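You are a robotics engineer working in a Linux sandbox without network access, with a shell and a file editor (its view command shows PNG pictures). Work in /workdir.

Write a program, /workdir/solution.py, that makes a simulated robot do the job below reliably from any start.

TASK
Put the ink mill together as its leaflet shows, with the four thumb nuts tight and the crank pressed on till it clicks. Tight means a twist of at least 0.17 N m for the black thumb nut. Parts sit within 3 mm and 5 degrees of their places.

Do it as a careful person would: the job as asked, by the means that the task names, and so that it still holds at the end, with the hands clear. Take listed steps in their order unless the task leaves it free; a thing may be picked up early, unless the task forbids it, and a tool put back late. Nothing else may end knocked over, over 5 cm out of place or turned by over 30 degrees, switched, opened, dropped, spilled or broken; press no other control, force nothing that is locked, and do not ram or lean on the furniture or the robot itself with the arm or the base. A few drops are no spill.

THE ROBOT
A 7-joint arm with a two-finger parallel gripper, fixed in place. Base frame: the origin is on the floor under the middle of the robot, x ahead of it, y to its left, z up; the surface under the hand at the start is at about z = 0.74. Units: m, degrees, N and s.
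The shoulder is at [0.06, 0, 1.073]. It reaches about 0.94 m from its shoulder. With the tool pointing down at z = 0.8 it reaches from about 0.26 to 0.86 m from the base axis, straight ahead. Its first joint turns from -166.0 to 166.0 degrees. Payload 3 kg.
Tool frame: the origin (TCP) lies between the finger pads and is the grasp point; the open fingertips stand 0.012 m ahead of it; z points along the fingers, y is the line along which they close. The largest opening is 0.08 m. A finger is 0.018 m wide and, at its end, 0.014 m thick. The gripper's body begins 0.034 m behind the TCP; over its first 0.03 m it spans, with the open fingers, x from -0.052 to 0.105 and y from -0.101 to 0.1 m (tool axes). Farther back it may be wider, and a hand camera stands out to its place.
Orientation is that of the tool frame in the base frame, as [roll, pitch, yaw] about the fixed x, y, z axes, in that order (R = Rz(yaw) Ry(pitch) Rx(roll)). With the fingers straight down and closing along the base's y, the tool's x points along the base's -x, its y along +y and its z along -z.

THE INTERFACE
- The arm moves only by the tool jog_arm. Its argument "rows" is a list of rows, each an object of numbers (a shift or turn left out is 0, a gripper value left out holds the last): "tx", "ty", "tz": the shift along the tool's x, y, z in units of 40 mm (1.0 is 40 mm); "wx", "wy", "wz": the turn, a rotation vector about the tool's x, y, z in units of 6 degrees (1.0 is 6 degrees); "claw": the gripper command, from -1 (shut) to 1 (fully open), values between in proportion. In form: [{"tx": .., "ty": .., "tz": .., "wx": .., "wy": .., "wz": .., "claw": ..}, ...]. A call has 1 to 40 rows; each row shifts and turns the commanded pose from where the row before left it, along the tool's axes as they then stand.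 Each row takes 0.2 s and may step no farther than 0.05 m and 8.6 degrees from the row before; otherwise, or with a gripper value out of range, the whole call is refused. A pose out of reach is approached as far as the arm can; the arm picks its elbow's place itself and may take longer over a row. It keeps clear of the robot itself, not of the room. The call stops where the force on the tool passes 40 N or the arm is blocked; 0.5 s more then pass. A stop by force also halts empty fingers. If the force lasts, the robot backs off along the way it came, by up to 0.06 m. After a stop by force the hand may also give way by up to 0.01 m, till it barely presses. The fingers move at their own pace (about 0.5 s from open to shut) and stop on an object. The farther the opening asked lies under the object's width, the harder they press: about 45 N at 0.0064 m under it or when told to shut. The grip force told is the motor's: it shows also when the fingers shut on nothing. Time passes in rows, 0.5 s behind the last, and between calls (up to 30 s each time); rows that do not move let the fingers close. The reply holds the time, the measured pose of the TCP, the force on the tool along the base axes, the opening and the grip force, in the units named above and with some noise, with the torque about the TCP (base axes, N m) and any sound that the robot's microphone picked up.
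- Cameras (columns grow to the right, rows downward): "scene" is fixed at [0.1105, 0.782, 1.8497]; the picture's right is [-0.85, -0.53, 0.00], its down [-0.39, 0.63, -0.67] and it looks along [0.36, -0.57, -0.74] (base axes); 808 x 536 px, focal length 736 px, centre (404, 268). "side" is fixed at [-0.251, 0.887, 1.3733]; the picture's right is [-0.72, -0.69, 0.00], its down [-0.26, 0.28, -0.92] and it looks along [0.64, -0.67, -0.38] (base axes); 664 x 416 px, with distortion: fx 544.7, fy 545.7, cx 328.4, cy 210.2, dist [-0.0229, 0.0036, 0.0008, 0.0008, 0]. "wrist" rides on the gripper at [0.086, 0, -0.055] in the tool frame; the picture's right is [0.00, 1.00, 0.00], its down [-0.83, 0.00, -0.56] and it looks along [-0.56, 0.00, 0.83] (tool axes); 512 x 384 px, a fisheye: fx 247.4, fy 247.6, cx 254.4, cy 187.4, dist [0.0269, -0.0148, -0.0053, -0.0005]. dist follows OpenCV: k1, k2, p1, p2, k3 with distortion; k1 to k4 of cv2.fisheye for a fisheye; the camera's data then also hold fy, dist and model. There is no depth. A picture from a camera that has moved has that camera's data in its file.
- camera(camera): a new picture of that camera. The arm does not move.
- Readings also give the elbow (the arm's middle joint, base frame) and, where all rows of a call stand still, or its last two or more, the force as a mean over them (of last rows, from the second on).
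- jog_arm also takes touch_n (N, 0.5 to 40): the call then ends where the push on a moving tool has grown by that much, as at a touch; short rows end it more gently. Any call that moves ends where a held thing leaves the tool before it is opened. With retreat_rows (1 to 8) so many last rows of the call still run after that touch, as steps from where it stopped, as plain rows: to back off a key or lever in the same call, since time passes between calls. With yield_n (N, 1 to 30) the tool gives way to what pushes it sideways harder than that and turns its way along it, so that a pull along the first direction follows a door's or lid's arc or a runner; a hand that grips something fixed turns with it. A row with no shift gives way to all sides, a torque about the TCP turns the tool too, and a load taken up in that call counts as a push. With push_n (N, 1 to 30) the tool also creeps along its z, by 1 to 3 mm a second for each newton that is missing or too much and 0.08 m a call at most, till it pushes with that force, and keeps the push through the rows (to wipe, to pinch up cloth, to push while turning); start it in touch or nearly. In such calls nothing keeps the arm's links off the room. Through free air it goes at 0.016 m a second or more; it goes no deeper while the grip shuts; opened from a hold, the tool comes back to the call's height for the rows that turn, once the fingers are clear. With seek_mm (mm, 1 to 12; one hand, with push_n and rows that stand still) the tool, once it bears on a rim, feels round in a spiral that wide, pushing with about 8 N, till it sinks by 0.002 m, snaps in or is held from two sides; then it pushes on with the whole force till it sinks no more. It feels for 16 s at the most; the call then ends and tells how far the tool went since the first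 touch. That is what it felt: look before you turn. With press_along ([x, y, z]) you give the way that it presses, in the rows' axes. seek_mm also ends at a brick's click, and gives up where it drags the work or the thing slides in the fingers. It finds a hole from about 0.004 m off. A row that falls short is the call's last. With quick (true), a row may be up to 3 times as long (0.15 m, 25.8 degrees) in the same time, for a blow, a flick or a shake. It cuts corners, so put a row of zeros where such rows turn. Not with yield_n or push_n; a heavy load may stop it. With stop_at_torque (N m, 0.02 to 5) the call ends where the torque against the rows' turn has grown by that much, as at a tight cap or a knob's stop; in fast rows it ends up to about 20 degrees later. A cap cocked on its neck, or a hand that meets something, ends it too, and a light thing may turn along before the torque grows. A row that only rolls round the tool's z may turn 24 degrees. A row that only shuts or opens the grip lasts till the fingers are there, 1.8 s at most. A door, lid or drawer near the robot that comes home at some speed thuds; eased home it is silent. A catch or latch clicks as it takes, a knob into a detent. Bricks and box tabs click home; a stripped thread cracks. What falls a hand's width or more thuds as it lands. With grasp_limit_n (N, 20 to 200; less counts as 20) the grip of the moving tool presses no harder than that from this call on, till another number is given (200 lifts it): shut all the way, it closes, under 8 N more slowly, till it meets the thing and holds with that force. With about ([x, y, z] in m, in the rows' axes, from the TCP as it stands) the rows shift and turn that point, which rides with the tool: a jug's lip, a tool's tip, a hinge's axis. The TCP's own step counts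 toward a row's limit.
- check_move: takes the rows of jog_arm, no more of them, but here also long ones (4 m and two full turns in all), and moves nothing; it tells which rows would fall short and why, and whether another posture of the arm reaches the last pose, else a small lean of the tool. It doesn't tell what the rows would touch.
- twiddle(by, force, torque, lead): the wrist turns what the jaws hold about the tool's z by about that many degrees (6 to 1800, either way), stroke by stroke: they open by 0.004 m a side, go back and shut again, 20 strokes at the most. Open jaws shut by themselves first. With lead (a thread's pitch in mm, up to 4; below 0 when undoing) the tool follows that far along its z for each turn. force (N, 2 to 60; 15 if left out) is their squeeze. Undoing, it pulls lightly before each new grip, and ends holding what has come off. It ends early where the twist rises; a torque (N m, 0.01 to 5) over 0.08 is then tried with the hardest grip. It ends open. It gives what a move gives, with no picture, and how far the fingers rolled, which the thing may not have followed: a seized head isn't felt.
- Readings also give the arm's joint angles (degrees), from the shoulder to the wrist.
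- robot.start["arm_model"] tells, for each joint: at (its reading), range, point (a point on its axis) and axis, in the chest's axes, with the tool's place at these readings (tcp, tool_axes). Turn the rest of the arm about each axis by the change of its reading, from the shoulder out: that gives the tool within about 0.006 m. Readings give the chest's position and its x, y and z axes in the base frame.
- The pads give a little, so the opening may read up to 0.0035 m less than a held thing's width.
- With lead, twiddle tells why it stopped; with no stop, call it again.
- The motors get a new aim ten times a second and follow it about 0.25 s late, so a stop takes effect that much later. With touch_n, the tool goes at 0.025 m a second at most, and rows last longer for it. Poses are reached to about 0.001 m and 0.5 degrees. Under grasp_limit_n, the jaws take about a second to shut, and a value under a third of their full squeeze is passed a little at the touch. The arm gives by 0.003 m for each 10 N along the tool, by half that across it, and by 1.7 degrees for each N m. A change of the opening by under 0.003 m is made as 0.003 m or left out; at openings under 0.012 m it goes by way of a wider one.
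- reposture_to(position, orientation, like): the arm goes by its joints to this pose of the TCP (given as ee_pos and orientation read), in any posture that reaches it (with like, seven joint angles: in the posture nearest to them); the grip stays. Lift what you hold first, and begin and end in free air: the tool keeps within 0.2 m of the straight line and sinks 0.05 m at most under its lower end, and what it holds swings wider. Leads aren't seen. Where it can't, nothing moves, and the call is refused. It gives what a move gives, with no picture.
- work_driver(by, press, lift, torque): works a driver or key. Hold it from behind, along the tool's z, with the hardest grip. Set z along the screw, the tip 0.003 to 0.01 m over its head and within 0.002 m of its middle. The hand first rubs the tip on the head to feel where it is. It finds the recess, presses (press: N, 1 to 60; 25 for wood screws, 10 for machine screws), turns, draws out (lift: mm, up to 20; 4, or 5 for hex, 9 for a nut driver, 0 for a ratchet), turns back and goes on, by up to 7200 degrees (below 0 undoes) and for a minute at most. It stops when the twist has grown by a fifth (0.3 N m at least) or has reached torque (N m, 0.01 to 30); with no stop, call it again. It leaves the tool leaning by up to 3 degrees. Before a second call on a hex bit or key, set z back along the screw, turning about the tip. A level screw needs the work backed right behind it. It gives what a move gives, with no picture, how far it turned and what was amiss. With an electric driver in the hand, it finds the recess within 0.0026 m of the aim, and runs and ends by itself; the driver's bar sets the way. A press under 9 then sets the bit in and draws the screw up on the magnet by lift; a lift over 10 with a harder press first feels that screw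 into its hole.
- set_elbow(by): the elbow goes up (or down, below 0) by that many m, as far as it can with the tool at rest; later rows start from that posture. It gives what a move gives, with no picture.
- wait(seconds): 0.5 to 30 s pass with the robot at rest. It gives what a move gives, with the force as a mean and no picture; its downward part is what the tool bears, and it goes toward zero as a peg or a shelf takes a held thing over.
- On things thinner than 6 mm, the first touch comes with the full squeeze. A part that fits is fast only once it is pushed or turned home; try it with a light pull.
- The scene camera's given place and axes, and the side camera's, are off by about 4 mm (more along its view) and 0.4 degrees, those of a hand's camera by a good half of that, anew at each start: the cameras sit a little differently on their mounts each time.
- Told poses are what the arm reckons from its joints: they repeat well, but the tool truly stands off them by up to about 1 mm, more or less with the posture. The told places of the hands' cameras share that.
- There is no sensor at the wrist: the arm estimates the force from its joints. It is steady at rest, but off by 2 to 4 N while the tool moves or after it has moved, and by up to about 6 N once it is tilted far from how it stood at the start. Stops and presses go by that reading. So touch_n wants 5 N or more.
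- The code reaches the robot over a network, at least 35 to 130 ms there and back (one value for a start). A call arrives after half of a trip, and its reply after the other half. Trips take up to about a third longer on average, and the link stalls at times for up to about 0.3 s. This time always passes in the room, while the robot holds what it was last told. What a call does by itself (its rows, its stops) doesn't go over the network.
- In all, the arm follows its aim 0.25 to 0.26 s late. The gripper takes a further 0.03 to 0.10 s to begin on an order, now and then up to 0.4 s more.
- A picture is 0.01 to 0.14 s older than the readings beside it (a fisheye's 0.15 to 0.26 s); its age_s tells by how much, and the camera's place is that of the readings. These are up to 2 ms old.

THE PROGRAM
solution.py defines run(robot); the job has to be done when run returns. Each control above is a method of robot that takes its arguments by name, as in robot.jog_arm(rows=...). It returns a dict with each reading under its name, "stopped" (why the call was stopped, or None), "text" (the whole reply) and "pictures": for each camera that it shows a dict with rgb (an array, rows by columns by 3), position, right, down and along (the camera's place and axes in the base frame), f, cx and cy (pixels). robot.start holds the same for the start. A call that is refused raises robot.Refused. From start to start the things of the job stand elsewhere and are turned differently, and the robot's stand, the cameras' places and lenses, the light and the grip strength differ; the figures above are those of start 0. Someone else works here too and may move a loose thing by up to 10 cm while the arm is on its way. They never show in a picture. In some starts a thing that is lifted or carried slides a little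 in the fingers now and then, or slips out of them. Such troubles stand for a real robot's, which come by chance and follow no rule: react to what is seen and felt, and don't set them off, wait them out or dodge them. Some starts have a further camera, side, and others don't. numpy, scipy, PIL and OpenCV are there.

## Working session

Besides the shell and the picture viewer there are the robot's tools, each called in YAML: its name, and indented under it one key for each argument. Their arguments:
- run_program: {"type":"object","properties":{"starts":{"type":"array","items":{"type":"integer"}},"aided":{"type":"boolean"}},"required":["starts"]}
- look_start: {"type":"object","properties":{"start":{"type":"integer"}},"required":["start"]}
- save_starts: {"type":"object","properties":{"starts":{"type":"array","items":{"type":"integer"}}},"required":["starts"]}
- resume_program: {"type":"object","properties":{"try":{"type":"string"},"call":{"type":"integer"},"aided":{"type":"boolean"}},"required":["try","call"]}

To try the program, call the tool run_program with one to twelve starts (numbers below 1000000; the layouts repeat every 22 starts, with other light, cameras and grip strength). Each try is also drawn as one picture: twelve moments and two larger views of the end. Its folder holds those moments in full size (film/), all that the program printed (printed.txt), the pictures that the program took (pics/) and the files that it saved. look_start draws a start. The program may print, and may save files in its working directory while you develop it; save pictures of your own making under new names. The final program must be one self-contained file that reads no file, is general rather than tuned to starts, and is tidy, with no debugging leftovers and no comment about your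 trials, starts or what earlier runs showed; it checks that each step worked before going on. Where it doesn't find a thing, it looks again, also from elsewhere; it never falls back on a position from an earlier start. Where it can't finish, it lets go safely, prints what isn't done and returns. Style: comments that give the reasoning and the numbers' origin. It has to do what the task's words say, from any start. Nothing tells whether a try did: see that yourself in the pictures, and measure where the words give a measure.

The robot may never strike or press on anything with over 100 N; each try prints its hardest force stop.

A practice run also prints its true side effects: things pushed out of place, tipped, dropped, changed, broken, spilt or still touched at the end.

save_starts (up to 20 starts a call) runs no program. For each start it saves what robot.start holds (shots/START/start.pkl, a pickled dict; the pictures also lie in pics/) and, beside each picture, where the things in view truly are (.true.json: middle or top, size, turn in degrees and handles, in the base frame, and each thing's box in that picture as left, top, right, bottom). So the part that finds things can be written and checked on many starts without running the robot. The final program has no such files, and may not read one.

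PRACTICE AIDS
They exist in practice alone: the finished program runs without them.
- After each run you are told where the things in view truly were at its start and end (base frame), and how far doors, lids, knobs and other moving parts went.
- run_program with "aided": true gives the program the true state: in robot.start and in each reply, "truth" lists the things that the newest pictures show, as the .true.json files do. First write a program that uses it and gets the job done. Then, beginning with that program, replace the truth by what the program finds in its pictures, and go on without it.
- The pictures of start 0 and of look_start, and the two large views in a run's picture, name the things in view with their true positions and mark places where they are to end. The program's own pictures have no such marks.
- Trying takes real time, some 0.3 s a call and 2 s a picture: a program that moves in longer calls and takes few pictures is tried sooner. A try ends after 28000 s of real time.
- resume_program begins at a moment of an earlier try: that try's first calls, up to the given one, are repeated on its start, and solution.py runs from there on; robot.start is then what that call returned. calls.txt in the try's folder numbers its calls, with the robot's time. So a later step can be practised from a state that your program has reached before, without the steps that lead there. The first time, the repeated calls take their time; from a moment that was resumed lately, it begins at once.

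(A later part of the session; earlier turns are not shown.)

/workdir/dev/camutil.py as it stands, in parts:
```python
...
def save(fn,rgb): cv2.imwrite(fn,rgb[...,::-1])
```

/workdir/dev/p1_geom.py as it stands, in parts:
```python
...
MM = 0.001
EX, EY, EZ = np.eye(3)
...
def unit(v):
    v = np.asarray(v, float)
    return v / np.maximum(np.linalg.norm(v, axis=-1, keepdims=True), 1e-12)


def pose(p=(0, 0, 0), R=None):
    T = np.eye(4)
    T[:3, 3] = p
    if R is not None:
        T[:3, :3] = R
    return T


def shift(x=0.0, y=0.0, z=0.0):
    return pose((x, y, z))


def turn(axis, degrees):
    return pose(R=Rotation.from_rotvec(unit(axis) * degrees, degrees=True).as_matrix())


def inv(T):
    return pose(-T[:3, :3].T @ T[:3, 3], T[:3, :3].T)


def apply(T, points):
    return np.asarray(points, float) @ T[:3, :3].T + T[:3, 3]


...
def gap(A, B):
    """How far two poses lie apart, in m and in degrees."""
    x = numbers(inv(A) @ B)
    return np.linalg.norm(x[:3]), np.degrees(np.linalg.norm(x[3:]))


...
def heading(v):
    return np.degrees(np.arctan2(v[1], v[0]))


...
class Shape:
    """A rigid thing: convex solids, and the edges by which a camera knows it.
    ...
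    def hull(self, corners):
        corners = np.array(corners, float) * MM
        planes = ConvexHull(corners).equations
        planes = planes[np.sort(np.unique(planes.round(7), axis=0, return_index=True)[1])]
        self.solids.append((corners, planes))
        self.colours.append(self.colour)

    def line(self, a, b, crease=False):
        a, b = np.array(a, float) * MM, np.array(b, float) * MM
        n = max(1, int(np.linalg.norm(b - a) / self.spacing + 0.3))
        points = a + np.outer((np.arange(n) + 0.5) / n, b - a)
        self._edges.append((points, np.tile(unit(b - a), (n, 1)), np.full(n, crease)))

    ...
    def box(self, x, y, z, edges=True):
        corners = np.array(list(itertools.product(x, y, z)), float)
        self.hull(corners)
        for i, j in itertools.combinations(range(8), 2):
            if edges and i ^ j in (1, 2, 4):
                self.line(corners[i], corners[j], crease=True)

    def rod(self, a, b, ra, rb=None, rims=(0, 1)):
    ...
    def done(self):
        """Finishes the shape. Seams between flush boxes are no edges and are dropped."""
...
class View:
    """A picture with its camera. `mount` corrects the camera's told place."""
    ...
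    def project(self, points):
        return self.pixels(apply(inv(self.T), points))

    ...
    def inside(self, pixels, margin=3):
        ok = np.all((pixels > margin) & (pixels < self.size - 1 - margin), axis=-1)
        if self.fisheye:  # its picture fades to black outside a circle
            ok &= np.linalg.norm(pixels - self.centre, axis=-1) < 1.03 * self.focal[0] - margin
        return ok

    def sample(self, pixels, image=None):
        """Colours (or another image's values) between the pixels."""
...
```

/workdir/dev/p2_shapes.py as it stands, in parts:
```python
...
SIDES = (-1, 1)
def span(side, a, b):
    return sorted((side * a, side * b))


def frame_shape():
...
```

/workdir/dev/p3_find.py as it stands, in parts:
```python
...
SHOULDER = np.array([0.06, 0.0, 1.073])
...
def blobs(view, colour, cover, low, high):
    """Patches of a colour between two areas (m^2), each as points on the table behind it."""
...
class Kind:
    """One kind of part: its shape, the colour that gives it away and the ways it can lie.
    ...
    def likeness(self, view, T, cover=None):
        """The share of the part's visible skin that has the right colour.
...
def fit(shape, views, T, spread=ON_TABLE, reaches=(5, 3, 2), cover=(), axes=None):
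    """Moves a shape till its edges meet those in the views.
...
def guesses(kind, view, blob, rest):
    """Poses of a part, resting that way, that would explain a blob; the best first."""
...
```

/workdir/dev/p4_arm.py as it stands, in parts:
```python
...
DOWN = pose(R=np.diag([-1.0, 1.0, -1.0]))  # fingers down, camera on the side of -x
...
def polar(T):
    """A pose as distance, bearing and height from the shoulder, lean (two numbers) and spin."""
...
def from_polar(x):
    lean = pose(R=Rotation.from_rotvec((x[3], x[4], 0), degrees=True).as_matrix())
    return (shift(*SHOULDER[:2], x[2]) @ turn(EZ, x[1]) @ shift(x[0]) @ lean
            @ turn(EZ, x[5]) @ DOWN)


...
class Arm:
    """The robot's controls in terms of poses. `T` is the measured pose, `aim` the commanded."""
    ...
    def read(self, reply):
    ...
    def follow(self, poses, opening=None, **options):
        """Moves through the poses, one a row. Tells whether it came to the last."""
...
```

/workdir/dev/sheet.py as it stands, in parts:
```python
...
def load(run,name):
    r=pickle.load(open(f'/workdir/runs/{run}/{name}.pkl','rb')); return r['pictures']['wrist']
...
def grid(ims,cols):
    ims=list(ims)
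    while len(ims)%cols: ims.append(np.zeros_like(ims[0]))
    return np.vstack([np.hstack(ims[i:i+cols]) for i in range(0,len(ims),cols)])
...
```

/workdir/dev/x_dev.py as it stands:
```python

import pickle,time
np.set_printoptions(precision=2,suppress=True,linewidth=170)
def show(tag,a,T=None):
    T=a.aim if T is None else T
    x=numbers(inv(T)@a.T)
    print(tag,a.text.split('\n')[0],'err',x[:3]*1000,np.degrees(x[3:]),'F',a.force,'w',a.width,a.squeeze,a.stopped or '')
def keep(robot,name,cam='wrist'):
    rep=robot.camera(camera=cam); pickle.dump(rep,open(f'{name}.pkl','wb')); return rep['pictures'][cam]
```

View /workdir/pics/a.png

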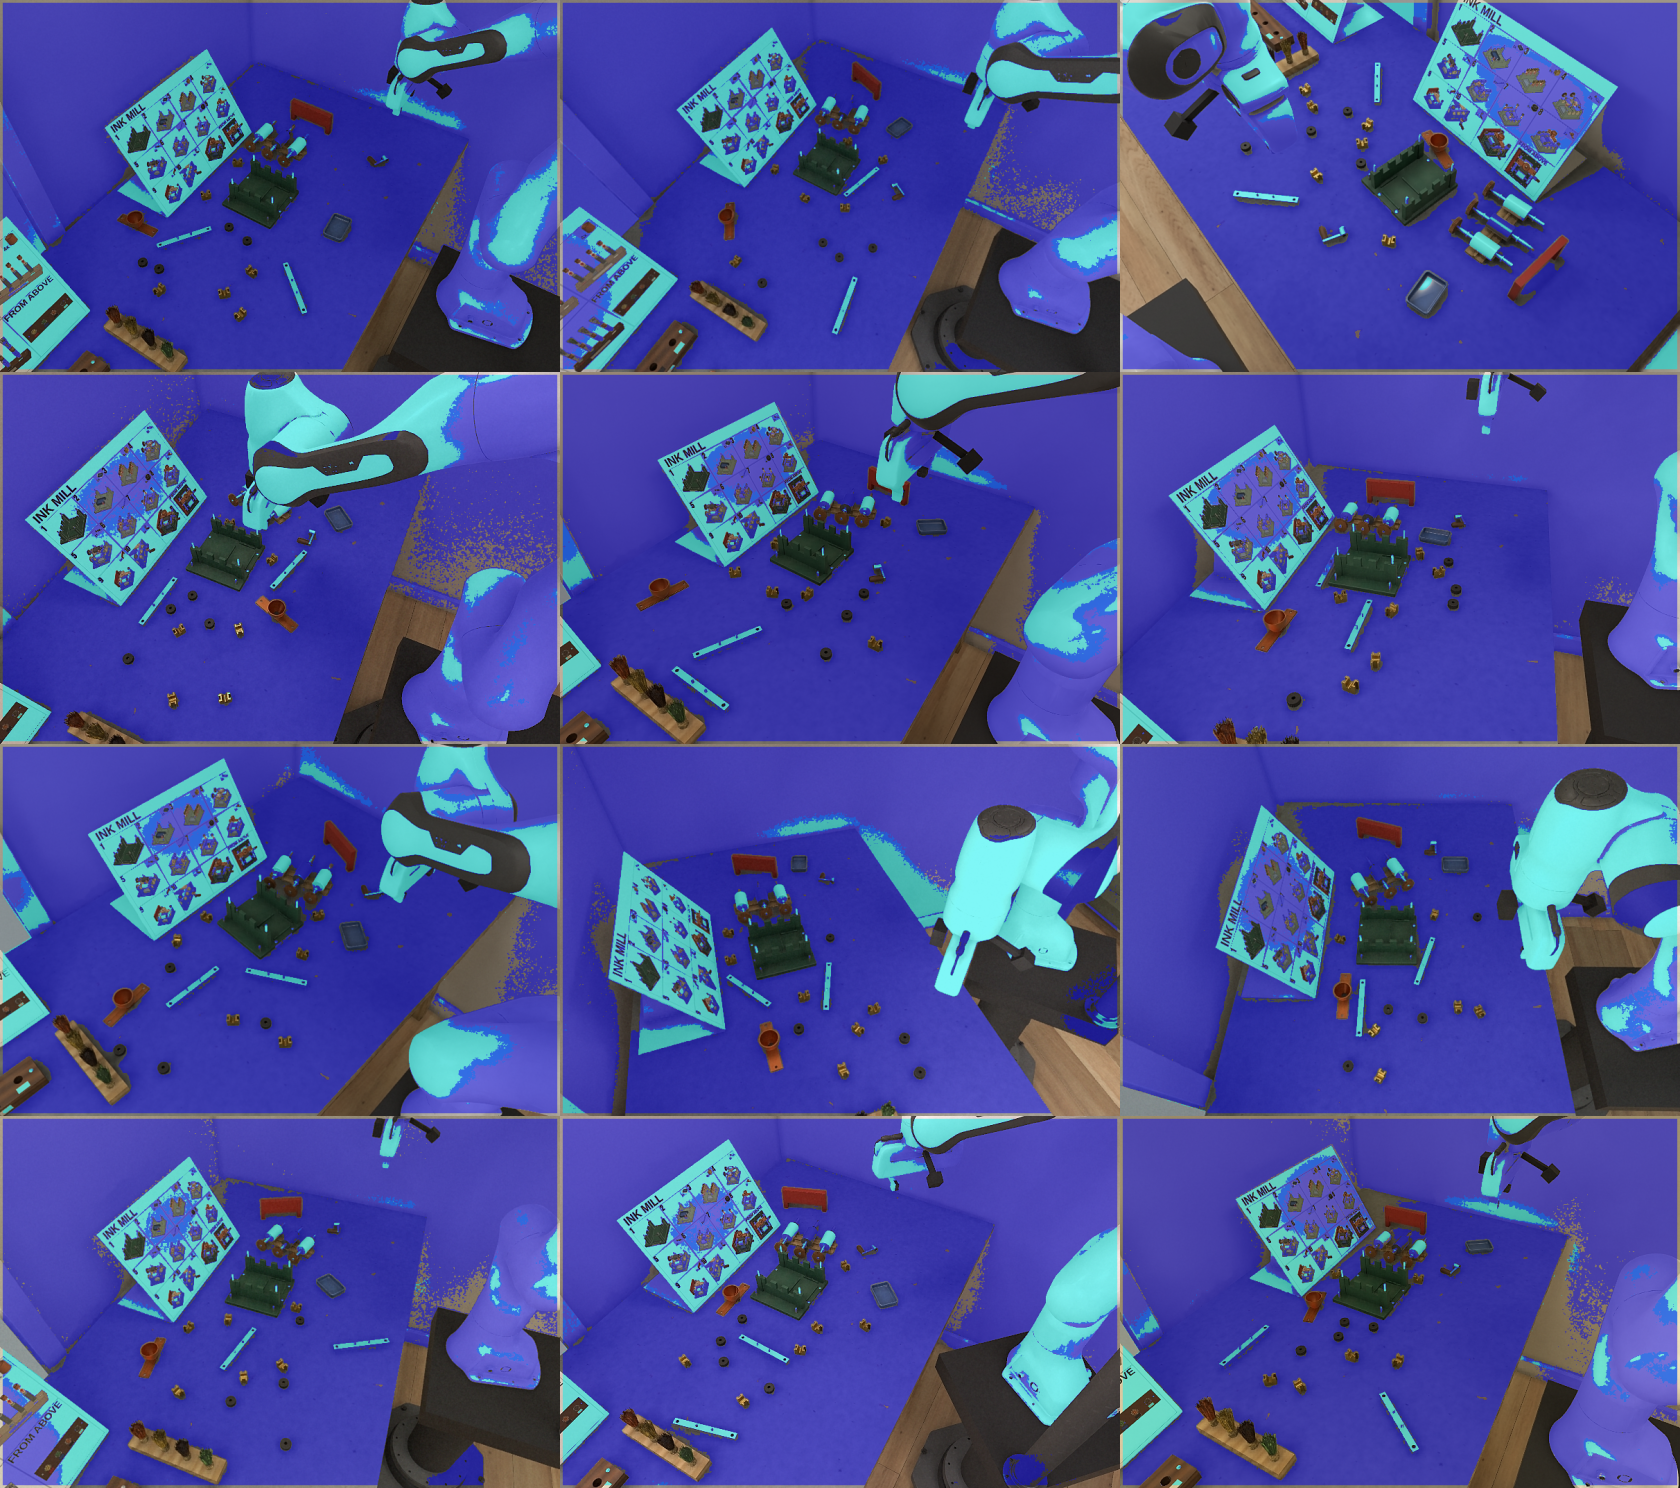

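```bash
cd /workdir/dev; cat > t8.py <<'E'
exec(open('t6.py').read().split("if __name__")[0]+open('p3_find.py').read())
import time,collections
frames=pickle.load(open('frames.pkl','rb'))
Z=collections.defaultdict(set)
for i in range(20):
    for t in json.load(open(f'../shots/{i}/pics/000_scene.true.json'))['things']: Z[t['name']].add((t['centre'][2],tuple(t['size'])))
for k in Z: print(k,Z[k])
def leaflet_shape(w=210,b=125,h=275):
    s=Shape(8.0,'white')
    c=[(0,-w,1),(0,w,1),(b,w,h),(b,-w,h)]
    s.hull(c+[(2*b,-w,1),(2*b,w,1)])
    for i in range(4): s.line(c[i],c[i-1])
    return s.done()
LEAF=leaflet_shape()
def find_leaflet(view,F):
    pts=LEAF.points[::4]; mid=LEAF.points.mean(0)
    light=np.log(cv2.GaussianBlur(view.smooth.mean(2),(0,0),1.5)+5)
    def merit(R,places,off):
        inward=unit(np.cross(LEAF.tangents[::4],np.cross(mid-pts,LEAF.tangents[::4])))*off
        a,b=(view.project(apply(R,pts+s*inward)+places[:,None]) for s in (1,-1))
        return np.mean(np.tanh(5*(view.sample(a,light)-view.sample(b,light)))*view.inside(a)*view.inside(b),1)
    best=[]
    g=np.mgrid[-0.4:0.41:0.02,-0.4:0.41:0.02,0:1].reshape(3,-1).T+F[:3,3]
    for yaw in heading(F[:3,3]-SHOULDER)+np.arange(-60,61,5):
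        m=merit(turn(EZ,yaw),g,0.012); k=m.argmax(); best.append((m[k],yaw,g[k]))
    best.sort(key=lambda b:-b[0]); out=[]
    for m,yaw,p in best[:4]:
        g=np.mgrid[-0.02:0.021:0.005,-0.02:0.021:0.005,0:1].reshape(3,-1).T+p
        for y in yaw+np.arange(-3,3.1,1.5):
            m=merit(turn(EZ,y),g,0.006); k=m.argmax(); out.append((m[k],y,g[k]))
    m,y,p=max(out,key=lambda b:b[0])
    return best[0][0],m,pose(p)@turn(EZ,y)
ims=[];L={}
for i in range(20):
    st=pickle.load(open(f'../shots/{i}/start.pkl','rb')); v=View(st['pictures']['scene']); t0=time.time()
    m0,m,T=find_leaflet(v,frames[i]); T2,s,_=fit(LEAF,[v],T,reaches=(5,3,2)); L[i]=T2
    R=inv(frames[i])@T2
    print(i,round(m0,2),round(m,2),round(s,2),R[:2,3]*1000,round(heading(R[:3,0]),1),gap(T,T2),round(time.time()-t0,1))
    im=v.rgb.copy()
    for p in v.project(apply(T2,LEAF.points)): cv2.circle(im,(int(p[0]),int(p[1])),1,(0,255,255),-1)
    ims.append(cv2.resize(im,(404,268),interpolation=cv2.INTER_AREA))
pickle.dump(L,open('leaf.pkl','wb'))
save('../pics/a.png',grid(ims,4))
E
python t8.py
```

```text
blue catch dish {(0.748, (0.08, 0.054, 0.016))}
brass bearing block {(0.751, (0.015, 0.026, 0.022))}
white roller {(0.764, (0.036, 0.036, 0.15))}
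grey drive roller {(0.764, (0.036, 0.036, 0.165))}
cap bar {(0.751, (0.014, 0.15, 0.022))}
copper hopper {(0.758, (0.122, 0.042, 0.036))}
red gear guard {(0.777, (0.016, 0.146, 0.075))}
black thumb nut {(0.748, (0.024, 0.024, 0.016))}
0 0.81 0.78 0.53 [182.68   8.06] -0.1 (np.float64(0.002908041657649272), np.float64(1.0814218399148474)) 0.4
1 0.74 0.73 0.45 [190.97   7.91] -2.0 (np.float64(0.0022338118610592847), np.float64(0.5339025974070675)) 0.4
2 0.8 0.86 0.6 [187.02   0.44] -1.7 (np.float64(0.002266484653513261), np.float64(0.7663476817315706)) 0.4
3 0.73 0.69 0.57 [171.11  49.92] -1.4 (np.float64(0.004019549798896934), np.float64(0.9093943522599433)) 0.4
4 0.79 0.83 0.74 [165.46 -26.41] 0.9 (np.float64(0.0009802552763270359), np.float64(0.5388359851047818)) 0.4
5 0.72 0.77 0.59 [191.29   8.  ] -0.3 (np.float64(0.002718089464388996), np.float64(0.45732635411978856)) 0.4
6 0.89 0.88 0.56 [164.76  33.69] 3.8 (np.float64(0.0007128784518063438), np.float64(1.7611787148872886)) 0.4
7 0.45 0.44 0.55 [198.82  -6.  ] 0.2 (np.float64(0.001640453577651597), np.float64(0.4719235068295215)) 0.4
8 0.57 0.62 0.48 [177.44 -10.65] -0.6 (np.float64(0.003143892356717857), np.float64(0.06158880776035172)) 0.4
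9 0.76 0.82 0.71 [181.85   1.72] -1.5 (np.float64(0.003179491318809746), np.float64(0.03660157095064313)) 0.4
10 0.75 0.8 0.82 [196.86   2.23] 0.0 (np.float64(0.007496908965032287), np.float64(0.8346406682107423)) 0.4
11 0.79 0.78 0.81 [173.52 -90.64] -0.2 (np.float64(0.004100067511693067), np.float64(0.13588409911268565)) 0.4
12 0.84 0.78 0.48 [142.55 152.7 ] -9.4 (np.float64(0.003136771221243302), np.float64(0.2205985705479889)) 0.4
13 0.87 0.93 0.66 [189.68  -0.68] -2.0 (np.float64(0.00039164194985507114), np.float64(0.9091847007120908)) 0.4
14 0.48 0.44 0.64 [190.14 -27.25] 1.7 (np.float64(0.0009195497347230105), np.float64(0.8267104053398096)) 0.4
15 0.77 0.65 0.51 [183.38   5.25] -0.1 (np.float64(0.0034275484149470506), np.float64(1.0088179537720179)) 0.4
16 0.71 0.83 0.7 [162.19 -36.39] -4.7 (np.float64(0.0015368729638293166), np.float64(0.43882406696497317)) 0.4
17 0.71 0.76 0.56 [184.23 -21.79] -1.9 (np.float64(0.0006050631605876087), np.float64(0.13886284468672533)) 0.4
18 0.73 0.87 0.64 [170.38  60.66] -0.7 (np.float64(0.00482729135980719), np.float64(0.41363225982485063)) 0.4
19 0.43 0.42 0.62 [194.37   0.98] 0.6 (np.float64(0.005195849155783463), np.float64(0.8941681017290143)) 0.4
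```

View /workdir/pics/a.png

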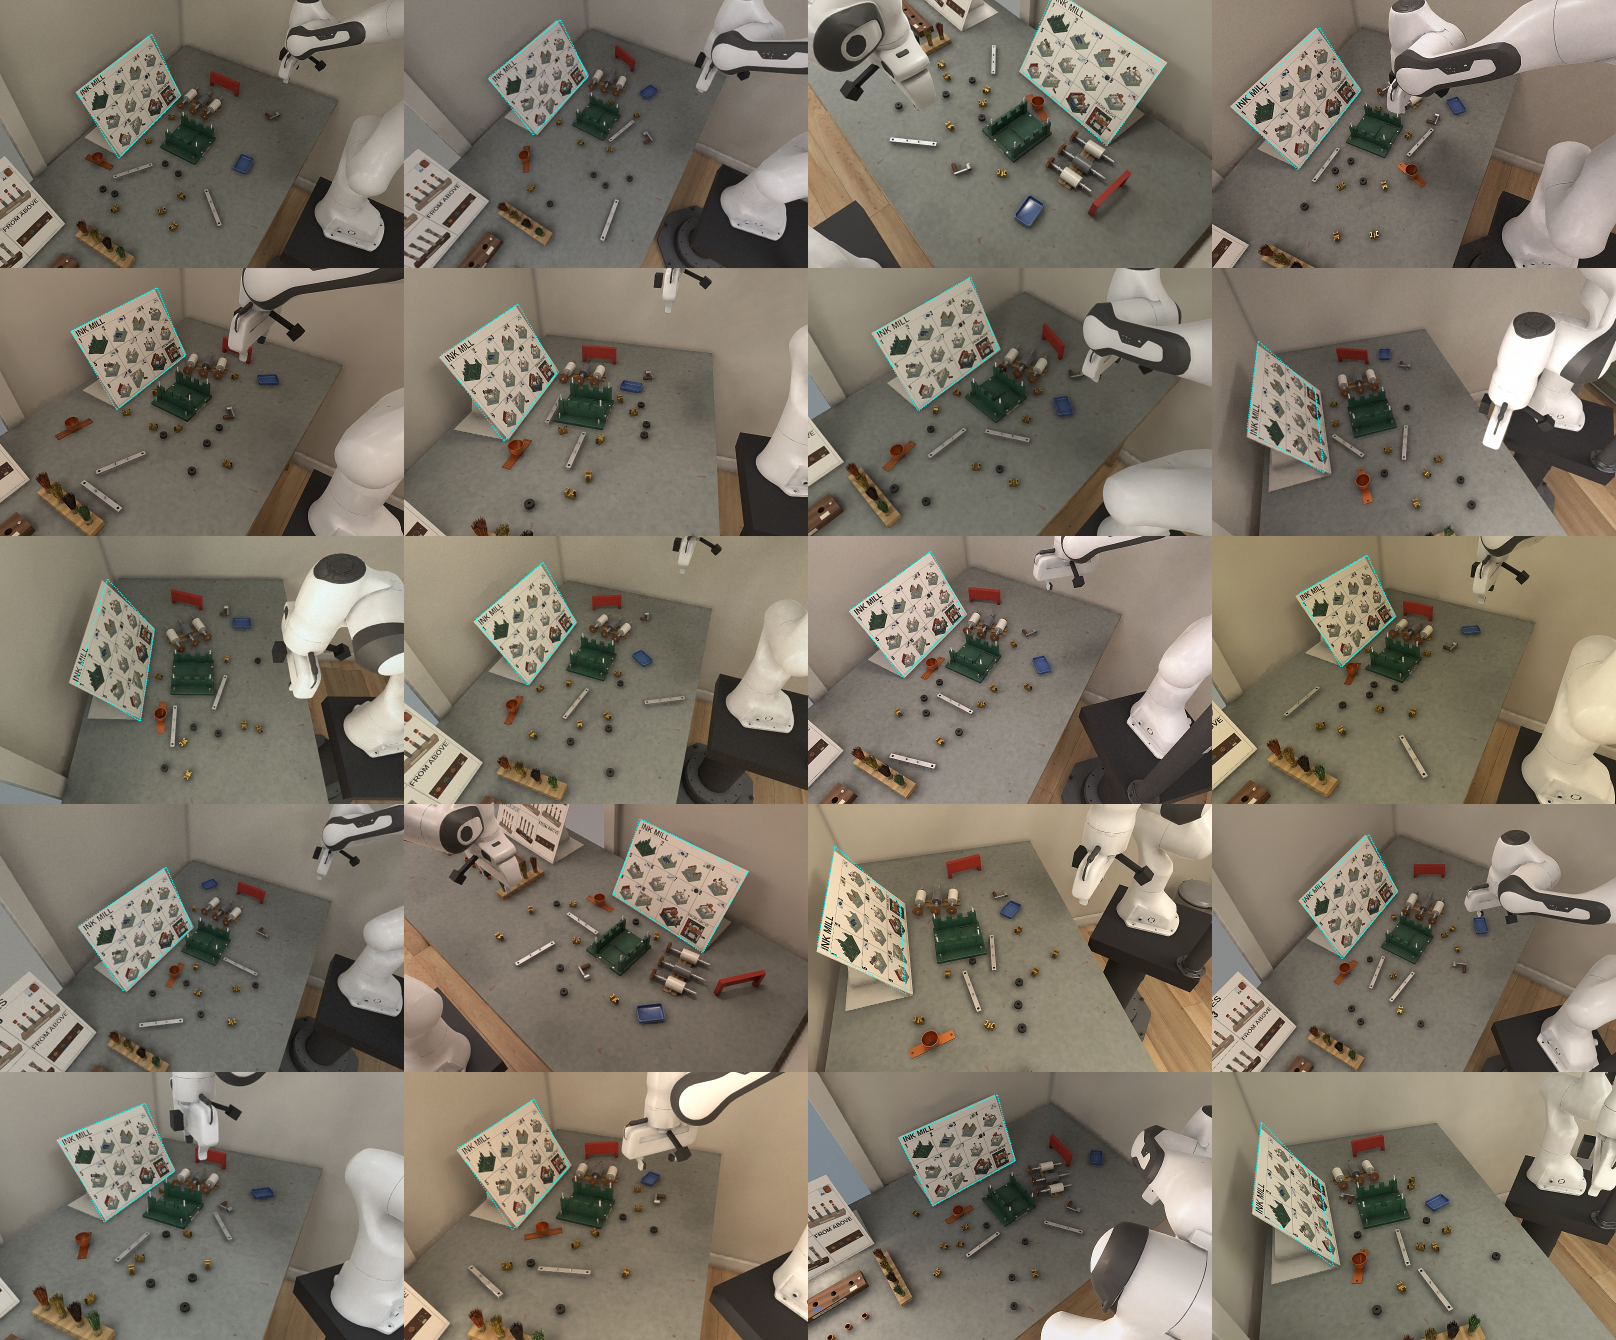

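```bash
cd /workdir/dev; cat > t9.py <<'E'
src=open('t8.py').read().split("ims=[];L={}")[0]
exec(src)
L=pickle.load(open('leaf.pkl','rb'))
V=[View(pickle.load(open(f'../shots/{i}/start.pkl','rb'))['pictures']['scene']) for i in range(20)]
for w,b,h in [(210,125,275),(210,140,262),(210,148,257),(215,148,257),(215,140,268),(215,150,265),(205,140,262),(210,135,268),(210,160,250),(210,150,265),(210,145,275)]:
    LEAF=leaflet_shape(w,b,h); ms=[];ss=[]
    for i in range(20):
        m0,m,T=find_leaflet(V[i],frames[i]); T2,s,_=fit(LEAF,[V[i]],T,reaches=(5,3,2)); ms.append(m); ss.append(s)
    print(w,b,h,np.mean(ms).round(3),np.min(ms).round(2),np.mean(ss).round(3),np.array(ss)[[7,8,14,19,2,13]])
E
python t9.py | tail -11
```

```text
210 125 275 0.734 0.42 0.612 [0.55 0.48 0.64 0.62 0.6  0.66]
210 140 262 0.834 0.6 0.698 [0.57 0.57 0.62 0.61 0.62 0.79]
210 148 257 0.911 0.84 0.794 [0.74 0.81 0.69 0.76 0.75 0.78]
215 148 257 0.885 0.82 0.799 [0.77 0.74 0.78 0.8  0.56 0.65]
215 140 268 0.851 0.65 0.676 [0.54 0.49 0.57 0.66 0.81 0.74]
215 150 265 0.941 0.86 0.777 [0.95 0.77 0.83 0.74 0.52 0.76]
205 140 262 0.786 0.64 0.572 [0.44 0.48 0.52 0.6  0.63 0.6 ]
210 135 268 0.819 0.47 0.657 [0.53 0.56 0.56 0.55 0.69 0.59]
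210 160 250 0.891 0.8 0.734 [0.65 0.84 0.83 0.48 0.84 0.76]
210 150 265 0.957 0.92 0.885 [0.89 1.   0.97 0.87 0.73 0.96]
210 145 275 0.91 0.82 0.679 [0.76 0.8  0.82 0.7  0.61 0.66]
```

```bash
cd /workdir/dev; cat >> p2_shapes.py <<'E'


def leaflet_shape():
    """An A3 card that leans back by 30 degrees; the origin is the middle of its foot."""
    s = Shape(8.0, "white")
    face = [(0, -210, 1), (0, 210, 1), (150, 210, 264), (150, -210, 264)]
    s.hull(face + [(170, -210, 1), (170, 210, 1)])
    for i in range(4):
        s.line(face[i], face[i - 1])
    return s.done()


def hand_shape(opening, fingers_only=False):
    """The hand in the tool's axes, from the task's figures and the fixed cameras' pictures."""
    s, pad = Shape(), opening / MM / 2
    for k in SIDES:
        s.box((-9, 9), span(k, pad, pad + 14.5), (-7, 12), edges=False)
        s.hull([(j * x, k * (pad + y), z) for j in SIDES for x, y, z in (
            (9, 5, -7), (9, 14.5, -7), (10.5, 26, -23), (10.5, 26, -36), (10.5, 8, -36))])
    if not fingers_only:
        s.hull([(j * x, k * 103, z) for j in SIDES for k in SIDES
                for x, z in ((19, -35), (22, -100))])
        s.box((-53, -20), (-18, 18), (-82, -42), edges=False)
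        s.hull([(x, k * 17, z) for k in SIDES  # the camera on its bracket
                for x, z in ((20, -85), (20, -98), (90, -82), (110, -63), (95, -43), (74, -58))])
        s.box((-46, 46), (-100, 100), (-145, -100), edges=False)
        s.rod((0, 0, -145), (0, 0, -300), 58, rims=())
    return s.done()
E
cat > x_exp.py <<'E'

LEAFLET = leaflet_shape()
FRAME = Kind("frame", frame_shape(), "green", 360, grain=5)
def find_leaflet(view,F):
    LEAF=LEAFLET
    pts=LEAF.points[::4]; mid=LEAF.points.mean(0)
    light=np.log(cv2.GaussianBlur(view.smooth.mean(2),(0,0),1.5)+5)
    def merit(R,places,off):
        inward=unit(np.cross(LEAF.tangents[::4],np.cross(mid-pts,LEAF.tangents[::4])))*off
        a,b=(view.project(apply(R,pts+s*inward)+places[:,None]) for s in (1,-1))
        return np.mean(np.tanh(5*(view.sample(a,light)-view.sample(b,light)))*view.inside(a)*view.inside(b),1)
    best=[]
    g=np.mgrid[-0.4:0.41:0.02,-0.4:0.41:0.02,0:1].reshape(3,-1).T+F[:3,3]
    for yaw in heading(F[:3,3]-SHOULDER)+np.arange(-60,61,5):
        m=merit(turn(EZ,yaw),g,0.012); k=m.argmax(); best.append((m[k],yaw,g[k]))
    m,y,p=max(best,key=lambda b:b[0])
    return m,fit(LEAF,[view],pose(p)@turn(EZ,y),reaches=(8,5,3,2))[0]
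def run(robot):
    a=Arm(robot); pickle.dump(robot.start,open('start.pkl','wb'))
    v=View(robot.start['pictures']['scene']); res=[]
    for b in blobs(v,'green',[],0.008,0.08):
        for m,T in guesses(FRAME,v,b,FRAME.rests[0]):
            T,s,cov=fit(FRAME.shape,[v],T,reaches=(4,3,2,2)); res.append((s*FRAME.likeness(v,T),T))
    F=max(res,key=lambda r:r[0])[1]
    def go(T):
        x0,x1=polar(a.aim),polar(T); n=int(max(gap(a.aim,T)[0]/0.035,np.abs(x1-x0)[[1,3,4,5]].sum()/7))+1
        ok=a.follow([from_polar(x0+(x1-x0)*k/n) for k in range(1,n+1)]+[T])
        if not ok: print('short',a.text)
    x=polar(F@DOWN)
    go(from_polar([x[0]-0.1,x[1],1.0,0,0,-90]))
    for i,spin in enumerate((-90,0,90,180)):
        go(from_polar([x[0],x[1],0.89,0,0,spin])); keep(robot,f'cal{i}')
    go(from_polar([x[0],x[1],0.95,0,0,90]))
    for i,(X,Y) in enumerate([(-0.02,0),(-0.02,0.27),(-0.27,0.27),(-0.27,0),(-0.27,-0.27),(-0.02,-0.27)]):
        p=polar(F@shift(X,Y,0.21)@DOWN); p[0]=np.clip(p[0],0.32,0.77)
        go(from_polar(p)); keep(robot,f'sur{i}')
    keep(robot,'scene1','scene')
E
cat p1_geom.py p2_shapes.py p3_find.py p4_arm.py x_dev.py x_exp.py > ../solution.py
```

```text
(no output)
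```

run_program:
  starts: [1,2,4,5,6,10]

```text
start 1: the program ran to its end; ended at 38 s after 23 calls; force stops 0; side effects: none; picture: runs/006_start1/film.png
truly, at the start (base frame, m): blue catch dish middle [0.586, -0.326, 0.748], turned -108.0 degrees; brass bearing block middle [0.764, 0.345, 0.751], turned -3.0 degrees; brass bearing block middle [0.571, -0.168, 0.751], turned 139.0 degrees; brass bearing block middle [0.589, 0.049, 0.751], turned 119.0 degrees; brass bearing block middle [0.71, -0.179, 0.751], turned -44.0 degrees; brass bearing block middle [0.855, 0.04, 0.751], turned -168.0 degrees; brass bearing block middle [0.711, 0.081, 0.751], turned 91.0 degrees; white roller middle [0.724, -0.295, 0.764], turned -170.0 degrees; white roller middle [0.847, -0.274, 0.764], turned -170.0 degrees; grey drive roller middle [0.784, -0.293, 0.764], turned 9.0 degrees; cap bar middle [0.448, 0.292, 0.751], turned 9.0 degrees; cap bar middle [0.591, -0.06, 0.751], turned -16.0 degrees; copper hopper middle [0.866, 0.254, 0.758], turned 129.0 degrees; red gear guard middle [0.786, -0.449, 0.777], turned -113.0 degrees; black thumb nut middle [0.458, 0.121, 0.748], turned -157.0 degrees; black thumb nut middle [0.666, 0.356, 0.748], turned -89.0 degrees
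truly, at the end (base frame, m): blue catch dish middle [0.586, -0.326, 0.748], turned -108.0 degrees; brass bearing block middle [0.764, 0.345, 0.751], turned -3.0 degrees; brass bearing block middle [0.571, -0.168, 0.751], turned 139.0 degrees; brass bearing block middle [0.589, 0.049, 0.751], turned 119.0 degrees; brass bearing block middle [0.71, -0.179, 0.751], turned -44.0 degrees; brass bearing block middle [0.855, 0.04, 0.751], turned -168.0 degrees; brass bearing block middle [0.711, 0.081, 0.751], turned 91.0 degrees; white roller middle [0.724, -0.295, 0.764], turned -170.0 degrees; white roller middle [0.847, -0.274, 0.764], turned -170.0 degrees; grey drive roller middle [0.784, -0.293, 0.764], turned 9.0 degrees; cap bar middle [0.448, 0.292, 0.751], turned 9.0 degrees; cap bar middle [0.591, -0.06, 0.751], turned -16.0 degrees; copper hopper middle [0.866, 0.254, 0.758], turned 129.0 degrees; red gear guard middle [0.786, -0.449, 0.777], turned -113.0 degrees; black thumb nut middle [0.458, 0.121, 0.748], turned -157.0 degrees; black thumb nut middle [0.666, 0.356, 0.748], turned -89.0 degrees

start 2: the program ran to its end; ended at 38 s after 23 calls; force stops 0; side effects: none; picture: runs/006_start2/film.png
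truly, at the start (base frame, m): blue catch dish middle [0.518, -0.132, 0.748], turned -166.0 degrees; brass bearing block middle [0.533, 0.005, 0.751], turned 39.0 degrees; brass bearing block middle [0.629, 0.434, 0.751], turned -175.0 degrees; brass bearing block middle [0.649, 0.498, 0.751], turned 91.0 degrees; brass bearing block middle [0.653, 0.254, 0.751], turned 59.0 degrees; brass bearing block middle [0.699, 0.292, 0.751], turned -78.0 degrees; brass bearing block middle [0.513, 0.247, 0.751], turned -177.0 degrees; white roller middle [0.673, -0.132, 0.764], turned -170.0 degrees; white roller middle [0.796, -0.112, 0.764], turned -170.0 degrees; grey drive roller middle [0.733, -0.13, 0.764], turned 9.0 degrees; cap bar middle [0.391, 0.273, 0.751], turned 43.0 degrees; cap bar middle [0.814, 0.396, 0.751], turned 141.0 degrees; copper hopper middle [0.788, 0.126, 0.758], turned 76.0 degrees; red gear guard middle [0.713, -0.245, 0.777], turned -88.0 degrees; black thumb nut middle [0.581, 0.37, 0.748], turned 64.0 degrees; black thumb nut middle [0.614, 0.208, 0.748], turned 11.0 degrees
truly, at the end (base frame, m): blue catch dish middle [0.518, -0.132, 0.748], turned -166.0 degrees; brass bearing block middle [0.533, 0.005, 0.751], turned 39.0 degrees; brass bearing block middle [0.629, 0.434, 0.751], turned -175.0 degrees; brass bearing block middle [0.649, 0.498, 0.751], turned 91.0 degrees; brass bearing block middle [0.653, 0.254, 0.751], turned 59.0 degrees; brass bearing block middle [0.699, 0.292, 0.751], turned -78.0 degrees; brass bearing block middle [0.513, 0.247, 0.751], turned -177.0 degrees; white roller middle [0.673, -0.132, 0.764], turned -170.0 degrees; white roller middle [0.796, -0.112, 0.764], turned -170.0 degrees; grey drive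 roller middle [0.733, -0.13, 0.764], turned 9.0 degrees; cap bar middle [0.391, 0.273, 0.751], turned 43.0 degrees; cap bar middle [0.814, 0.396, 0.751], turned 141.0 degrees; copper hopper middle [0.788, 0.126, 0.758], turned 76.0 degrees; red gear guard middle [0.713, -0.245, 0.777], turned -88.0 degrees; black thumb nut middle [0.581, 0.37, 0.748], turned 64.0 degrees; black thumb nut middle [0.614, 0.208, 0.748], turned 11.0 degrees

start 4: the program ran to its end; ended at 36 s after 23 calls; force stops 0; side effects: none; picture: runs/006_start4/film.png
truly, at the start (base frame, m): blue catch dish middle [0.456, -0.443, 0.748], turned 36.0 degrees; brass bearing block middle [0.589, -0.031, 0.751], turned 171.0 degrees; brass bearing block middle [0.774, -0.134, 0.751], turned -164.0 degrees; brass bearing block middle [0.661, 0.01, 0.751], turned -63.0 degrees; brass bearing block middle [0.574, -0.386, 0.751], turned -19.0 degrees; brass bearing block middle [0.785, 0.01, 0.751], turned 134.0 degrees; brass bearing block middle [0.38, 0.004, 0.751], turned -87.0 degrees; white roller middle [0.65, -0.404, 0.764], turned -159.0 degrees; white roller middle [0.766, -0.361, 0.764], turned -159.0 degrees; grey drive roller middle [0.708, -0.39, 0.764], turned 20.0 degrees; cap bar middle [0.61, 0.284, 0.751], turned -91.0 degrees; cap bar middle [0.643, 0.174, 0.751], turned 153.0 degrees; copper hopper middle [0.88, 0.159, 0.758], turned -104.0 degrees; red gear guard middle [0.646, -0.525, 0.777], turned -98.0 degrees; black thumb nut middle [0.478, -0.11, 0.748], turned -84.0 degrees; black thumb nut middle [0.61, 0.02, 0.748], turned 133.0 degrees
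truly, at the end (base frame, m): blue catch dish middle [0.456, -0.443, 0.748], turned 36.0 degrees; brass bearing block middle [0.589, -0.031, 0.751], turned 171.0 degrees; brass bearing block middle [0.774, -0.134, 0.751], turned -164.0 degrees; brass bearing block middle [0.661, 0.01, 0.751], turned -63.0 degrees; brass bearing block middle [0.574, -0.386, 0.751], turned -19.0 degrees; brass bearing block middle [0.785, 0.01, 0.751], turned 134.0 degrees; brass bearing block middle [0.38, 0.004, 0.751], turned -87.0 degrees; white roller middle [0.65, -0.404, 0.764], turned -159.0 degrees; white roller middle [0.766, -0.361, 0.764], turned -159.0 degrees; grey drive roller middle [0.708, -0.39, 0.764], turned 20.0 degrees; cap bar middle [0.61, 0.284, 0.751], turned -91.0 degrees; cap bar middle [0.643, 0.174, 0.751], turned 153.0 degrees; copper hopper middle [0.88, 0.159, 0.758], turned -104.0 degrees; red gear guard middle [0.646, -0.525, 0.777], turned -98.0 degrees; black thumb nut middle [0.478, -0.11, 0.748], turned -84.0 degrees; black thumb nut middle [0.61, 0.02, 0.748], turned 133.0 degrees

start 5: the program ran to its end; ended at 39 s after 23 calls; force stops 0; side effects: none; picture: runs/006_start5/film.png
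truly, at the start (base frame, m): blue catch dish middle [0.542, -0.292, 0.748], turned -4.0 degrees; brass bearing block middle [0.565, -0.197, 0.751], turned -151.0 degrees; brass bearing block middle [0.597, 0.235, 0.751], turned 80.0 degrees; brass bearing block middle [0.504, -0.133, 0.751], turned -60.0 degrees; brass bearing block middle [0.578, 0.027, 0.751], turned 159.0 degrees; brass bearing block middle [0.702, 0.013, 0.751], turned 123.0 degrees; brass bearing block middle [0.57, 0.17, 0.751], turned -167.0 degrees; white roller middle [0.682, -0.331, 0.764], turned -178.0 degrees; white roller middle [0.806, -0.327, 0.764], turned -178.0 degrees; grey drive roller middle [0.741, -0.337, 0.764], turned 2.0 degrees; cap bar middle [0.77, -0.083, 0.751], turned 4.0 degrees; cap bar middle [0.633, 0.081, 0.751], turned 1.0 degrees; copper hopper middle [0.797, 0.133, 0.758], turned -94.0 degrees; red gear guard middle [0.715, -0.459, 0.777], turned -84.0 degrees; black thumb nut middle [0.683, 0.288, 0.748], turned -115.0 degrees; black thumb nut middle [0.487, -0.183, 0.748], turned 126.0 degrees
truly, at the end (base frame, m): blue catch dish middle [0.542, -0.292, 0.748], turned -4.0 degrees; brass bearing block middle [0.565, -0.197, 0.751], turned -151.0 degrees; brass bearing block middle [0.597, 0.235, 0.751], turned 80.0 degrees; brass bearing block middle [0.504, -0.133, 0.751], turned -60.0 degrees; brass bearing block middle [0.578, 0.027, 0.751], turned 159.0 degrees; brass bearing block middle [0.702, 0.013, 0.751], turned 123.0 degrees; brass bearing block middle [0.57, 0.17, 0.751], turned -167.0 degrees; white roller middle [0.682, -0.331, 0.764], turned -178.0 degrees; white roller middle [0.806, -0.327, 0.764], turned -178.0 degrees; grey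 drive roller middle [0.741, -0.337, 0.764], turned 2.0 degrees; cap bar middle [0.77, -0.083, 0.751], turned 4.0 degrees; cap bar middle [0.633, 0.081, 0.751], turned 1.0 degrees; copper hopper middle [0.797, 0.133, 0.758], turned -94.0 degrees; red gear guard middle [0.715, -0.459, 0.777], turned -84.0 degrees; black thumb nut middle [0.683, 0.288, 0.748], turned -115.0 degrees; black thumb nut middle [0.487, -0.183, 0.748], turned 126.0 degrees

start 6: the program ran to its end; ended at 38 s after 23 calls; force stops 0; side effects: none; picture: runs/006_start6/film.png
truly, at the start (base frame, m): blue catch dish middle [0.467, -0.242, 0.748], turned 144.0 degrees; brass bearing block middle [0.574, -0.229, 0.751], turned -32.0 degrees; brass bearing block middle [0.78, -0.02, 0.751], turned 103.0 degrees; brass bearing block middle [0.772, 0.083, 0.751], turned -141.0 degrees; brass bearing block middle [0.386, 0.091, 0.751], turned -41.0 degrees; brass bearing block middle [0.506, 0.133, 0.751], turned 136.0 degrees; brass bearing block middle [0.518, -0.107, 0.751], turned -67.0 degrees; white roller middle [0.644, -0.318, 0.764], turned -162.0 degrees; white roller middle [0.762, -0.28, 0.764], turned -162.0 degrees; grey drive roller middle [0.703, -0.307, 0.764], turned 18.0 degrees; cap bar middle [0.518, -0.015, 0.751], turned -60.0 degrees; cap bar middle [0.638, 0.139, 0.751], turned 0.0 degrees; copper hopper middle [0.714, 0.274, 0.758], turned 100.0 degrees; red gear guard middle [0.694, -0.454, 0.777], turned -110.0 degrees; black thumb nut middle [0.526, 0.309, 0.748], turned 17.0 degrees; black thumb nut middle [0.626, 0.35, 0.748], turned -41.0 degrees
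truly, at the end (base frame, m): blue catch dish middle [0.467, -0.242, 0.748], turned 144.0 degrees; brass bearing block middle [0.574, -0.229, 0.751], turned -32.0 degrees; brass bearing block middle [0.78, -0.02, 0.751], turned 103.0 degrees; brass bearing block middle [0.772, 0.083, 0.751], turned -141.0 degrees; brass bearing block middle [0.386, 0.091, 0.751], turned -41.0 degrees; brass bearing block middle [0.506, 0.133, 0.751], turned 136.0 degrees; brass bearing block middle [0.518, -0.107, 0.751], turned -67.0 degrees; white roller middle [0.644, -0.318, 0.764], turned -162.0 degrees; white roller middle [0.762, -0.28, 0.764], turned -162.0 degrees; grey drive roller middle [0.703, -0.307, 0.764], turned 18.0 degrees; cap bar middle [0.518, -0.015, 0.751], turned -60.0 degrees; cap bar middle [0.638, 0.139, 0.751], turned 0.0 degrees; copper hopper middle [0.714, 0.274, 0.758], turned 100.0 degrees; red gear guard middle [0.694, -0.454, 0.777], turned -110.0 degrees; black thumb nut middle [0.526, 0.309, 0.748], turned 17.0 degrees; black thumb nut middle [0.626, 0.35, 0.748], turned -41.0 degrees

start 10: the program ran to its end; ended at 36 s after 23 calls; force stops 0; side effects: none; picture: runs/006_start10/film.png
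truly, at the start (base frame, m): blue catch dish middle [0.381, 0.287, 0.748], turned -178.0 degrees; brass bearing block middle [0.517, 0.361, 0.751], turned 105.0 degrees; brass bearing block middle [0.31, 0.836, 0.751], turned -62.0 degrees; brass bearing block middle [0.264, 0.553, 0.751], turned -25.0 degrees; brass bearing block middle [0.32, 0.495, 0.751], turned 125.0 degrees; brass bearing block middle [0.292, 0.372, 0.751], turned -58.0 degrees; brass bearing block middle [0.162, 0.711, 0.751], turned -58.0 degrees; white roller middle [0.62, 0.391, 0.764], turned -124.0 degrees; white roller middle [0.691, 0.493, 0.764], turned -124.0 degrees; grey drive roller middle [0.66, 0.435, 0.764], turned 55.0 degrees; cap bar middle [0.294, 0.642, 0.751], turned -46.0 degrees; cap bar middle [0.12, 0.802, 0.751], turned 150.0 degrees; copper hopper middle [0.489, 0.697, 0.758], turned -44.0 degrees; red gear guard middle [0.83, 0.411, 0.777], turned -24.0 degrees; black thumb nut middle [0.18, 0.647, 0.748], turned 26.0 degrees; black thumb nut middle [0.348, 0.744, 0.748], turned -131.0 degrees
truly, at the end (base frame, m): blue catch dish middle [0.381, 0.287, 0.748], turned -178.0 degrees; brass bearing block middle [0.517, 0.361, 0.751], turned 105.0 degrees; brass bearing block middle [0.31, 0.836, 0.751], turned -62.0 degrees; brass bearing block middle [0.264, 0.553, 0.751], turned -25.0 degrees; brass bearing block middle [0.32, 0.495, 0.751], turned 125.0 degrees; brass bearing block middle [0.292, 0.372, 0.751], turned -58.0 degrees; brass bearing block middle [0.162, 0.711, 0.751], turned -58.0 degrees; white roller middle [0.62, 0.391, 0.764], turned -124.0 degrees; white roller middle [0.691, 0.493, 0.764], turned -124.0 degrees; grey drive roller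 middle [0.66, 0.435, 0.764], turned 55.0 degrees; cap bar middle [0.294, 0.642, 0.751], turned -46.0 degrees; cap bar middle [0.12, 0.802, 0.751], turned 150.0 degrees; copper hopper middle [0.489, 0.697, 0.758], turned -44.0 degrees; red gear guard middle [0.83, 0.411, 0.777], turned -24.0 degrees; black thumb nut middle [0.18, 0.647, 0.748], turned 26.0 degrees; black thumb nut middle [0.348, 0.744, 0.748], turned -131.0 degrees
```

```bash
ls /workdir/runs
```

```text
002_start0
003_start0
004_start3
005_start3
006_start1
006_start10
006_start2
006_start4
006_start5
006_start6
```

```bash
cd /workdir/dev; cat > t9.py <<'E'
from metro import *
ims=[load('006_start6',n)['rgb'][::-1,::-1] for n in ['cal0','cal1','cal2','sur0','sur1','sur2','sur3','sur4','sur5']]
save('../pics/a.png',np.clip(grid(ims,3)*1.3,0,255).astype(np.uint8))
E
python t9.py
```

```text
(no output)
```

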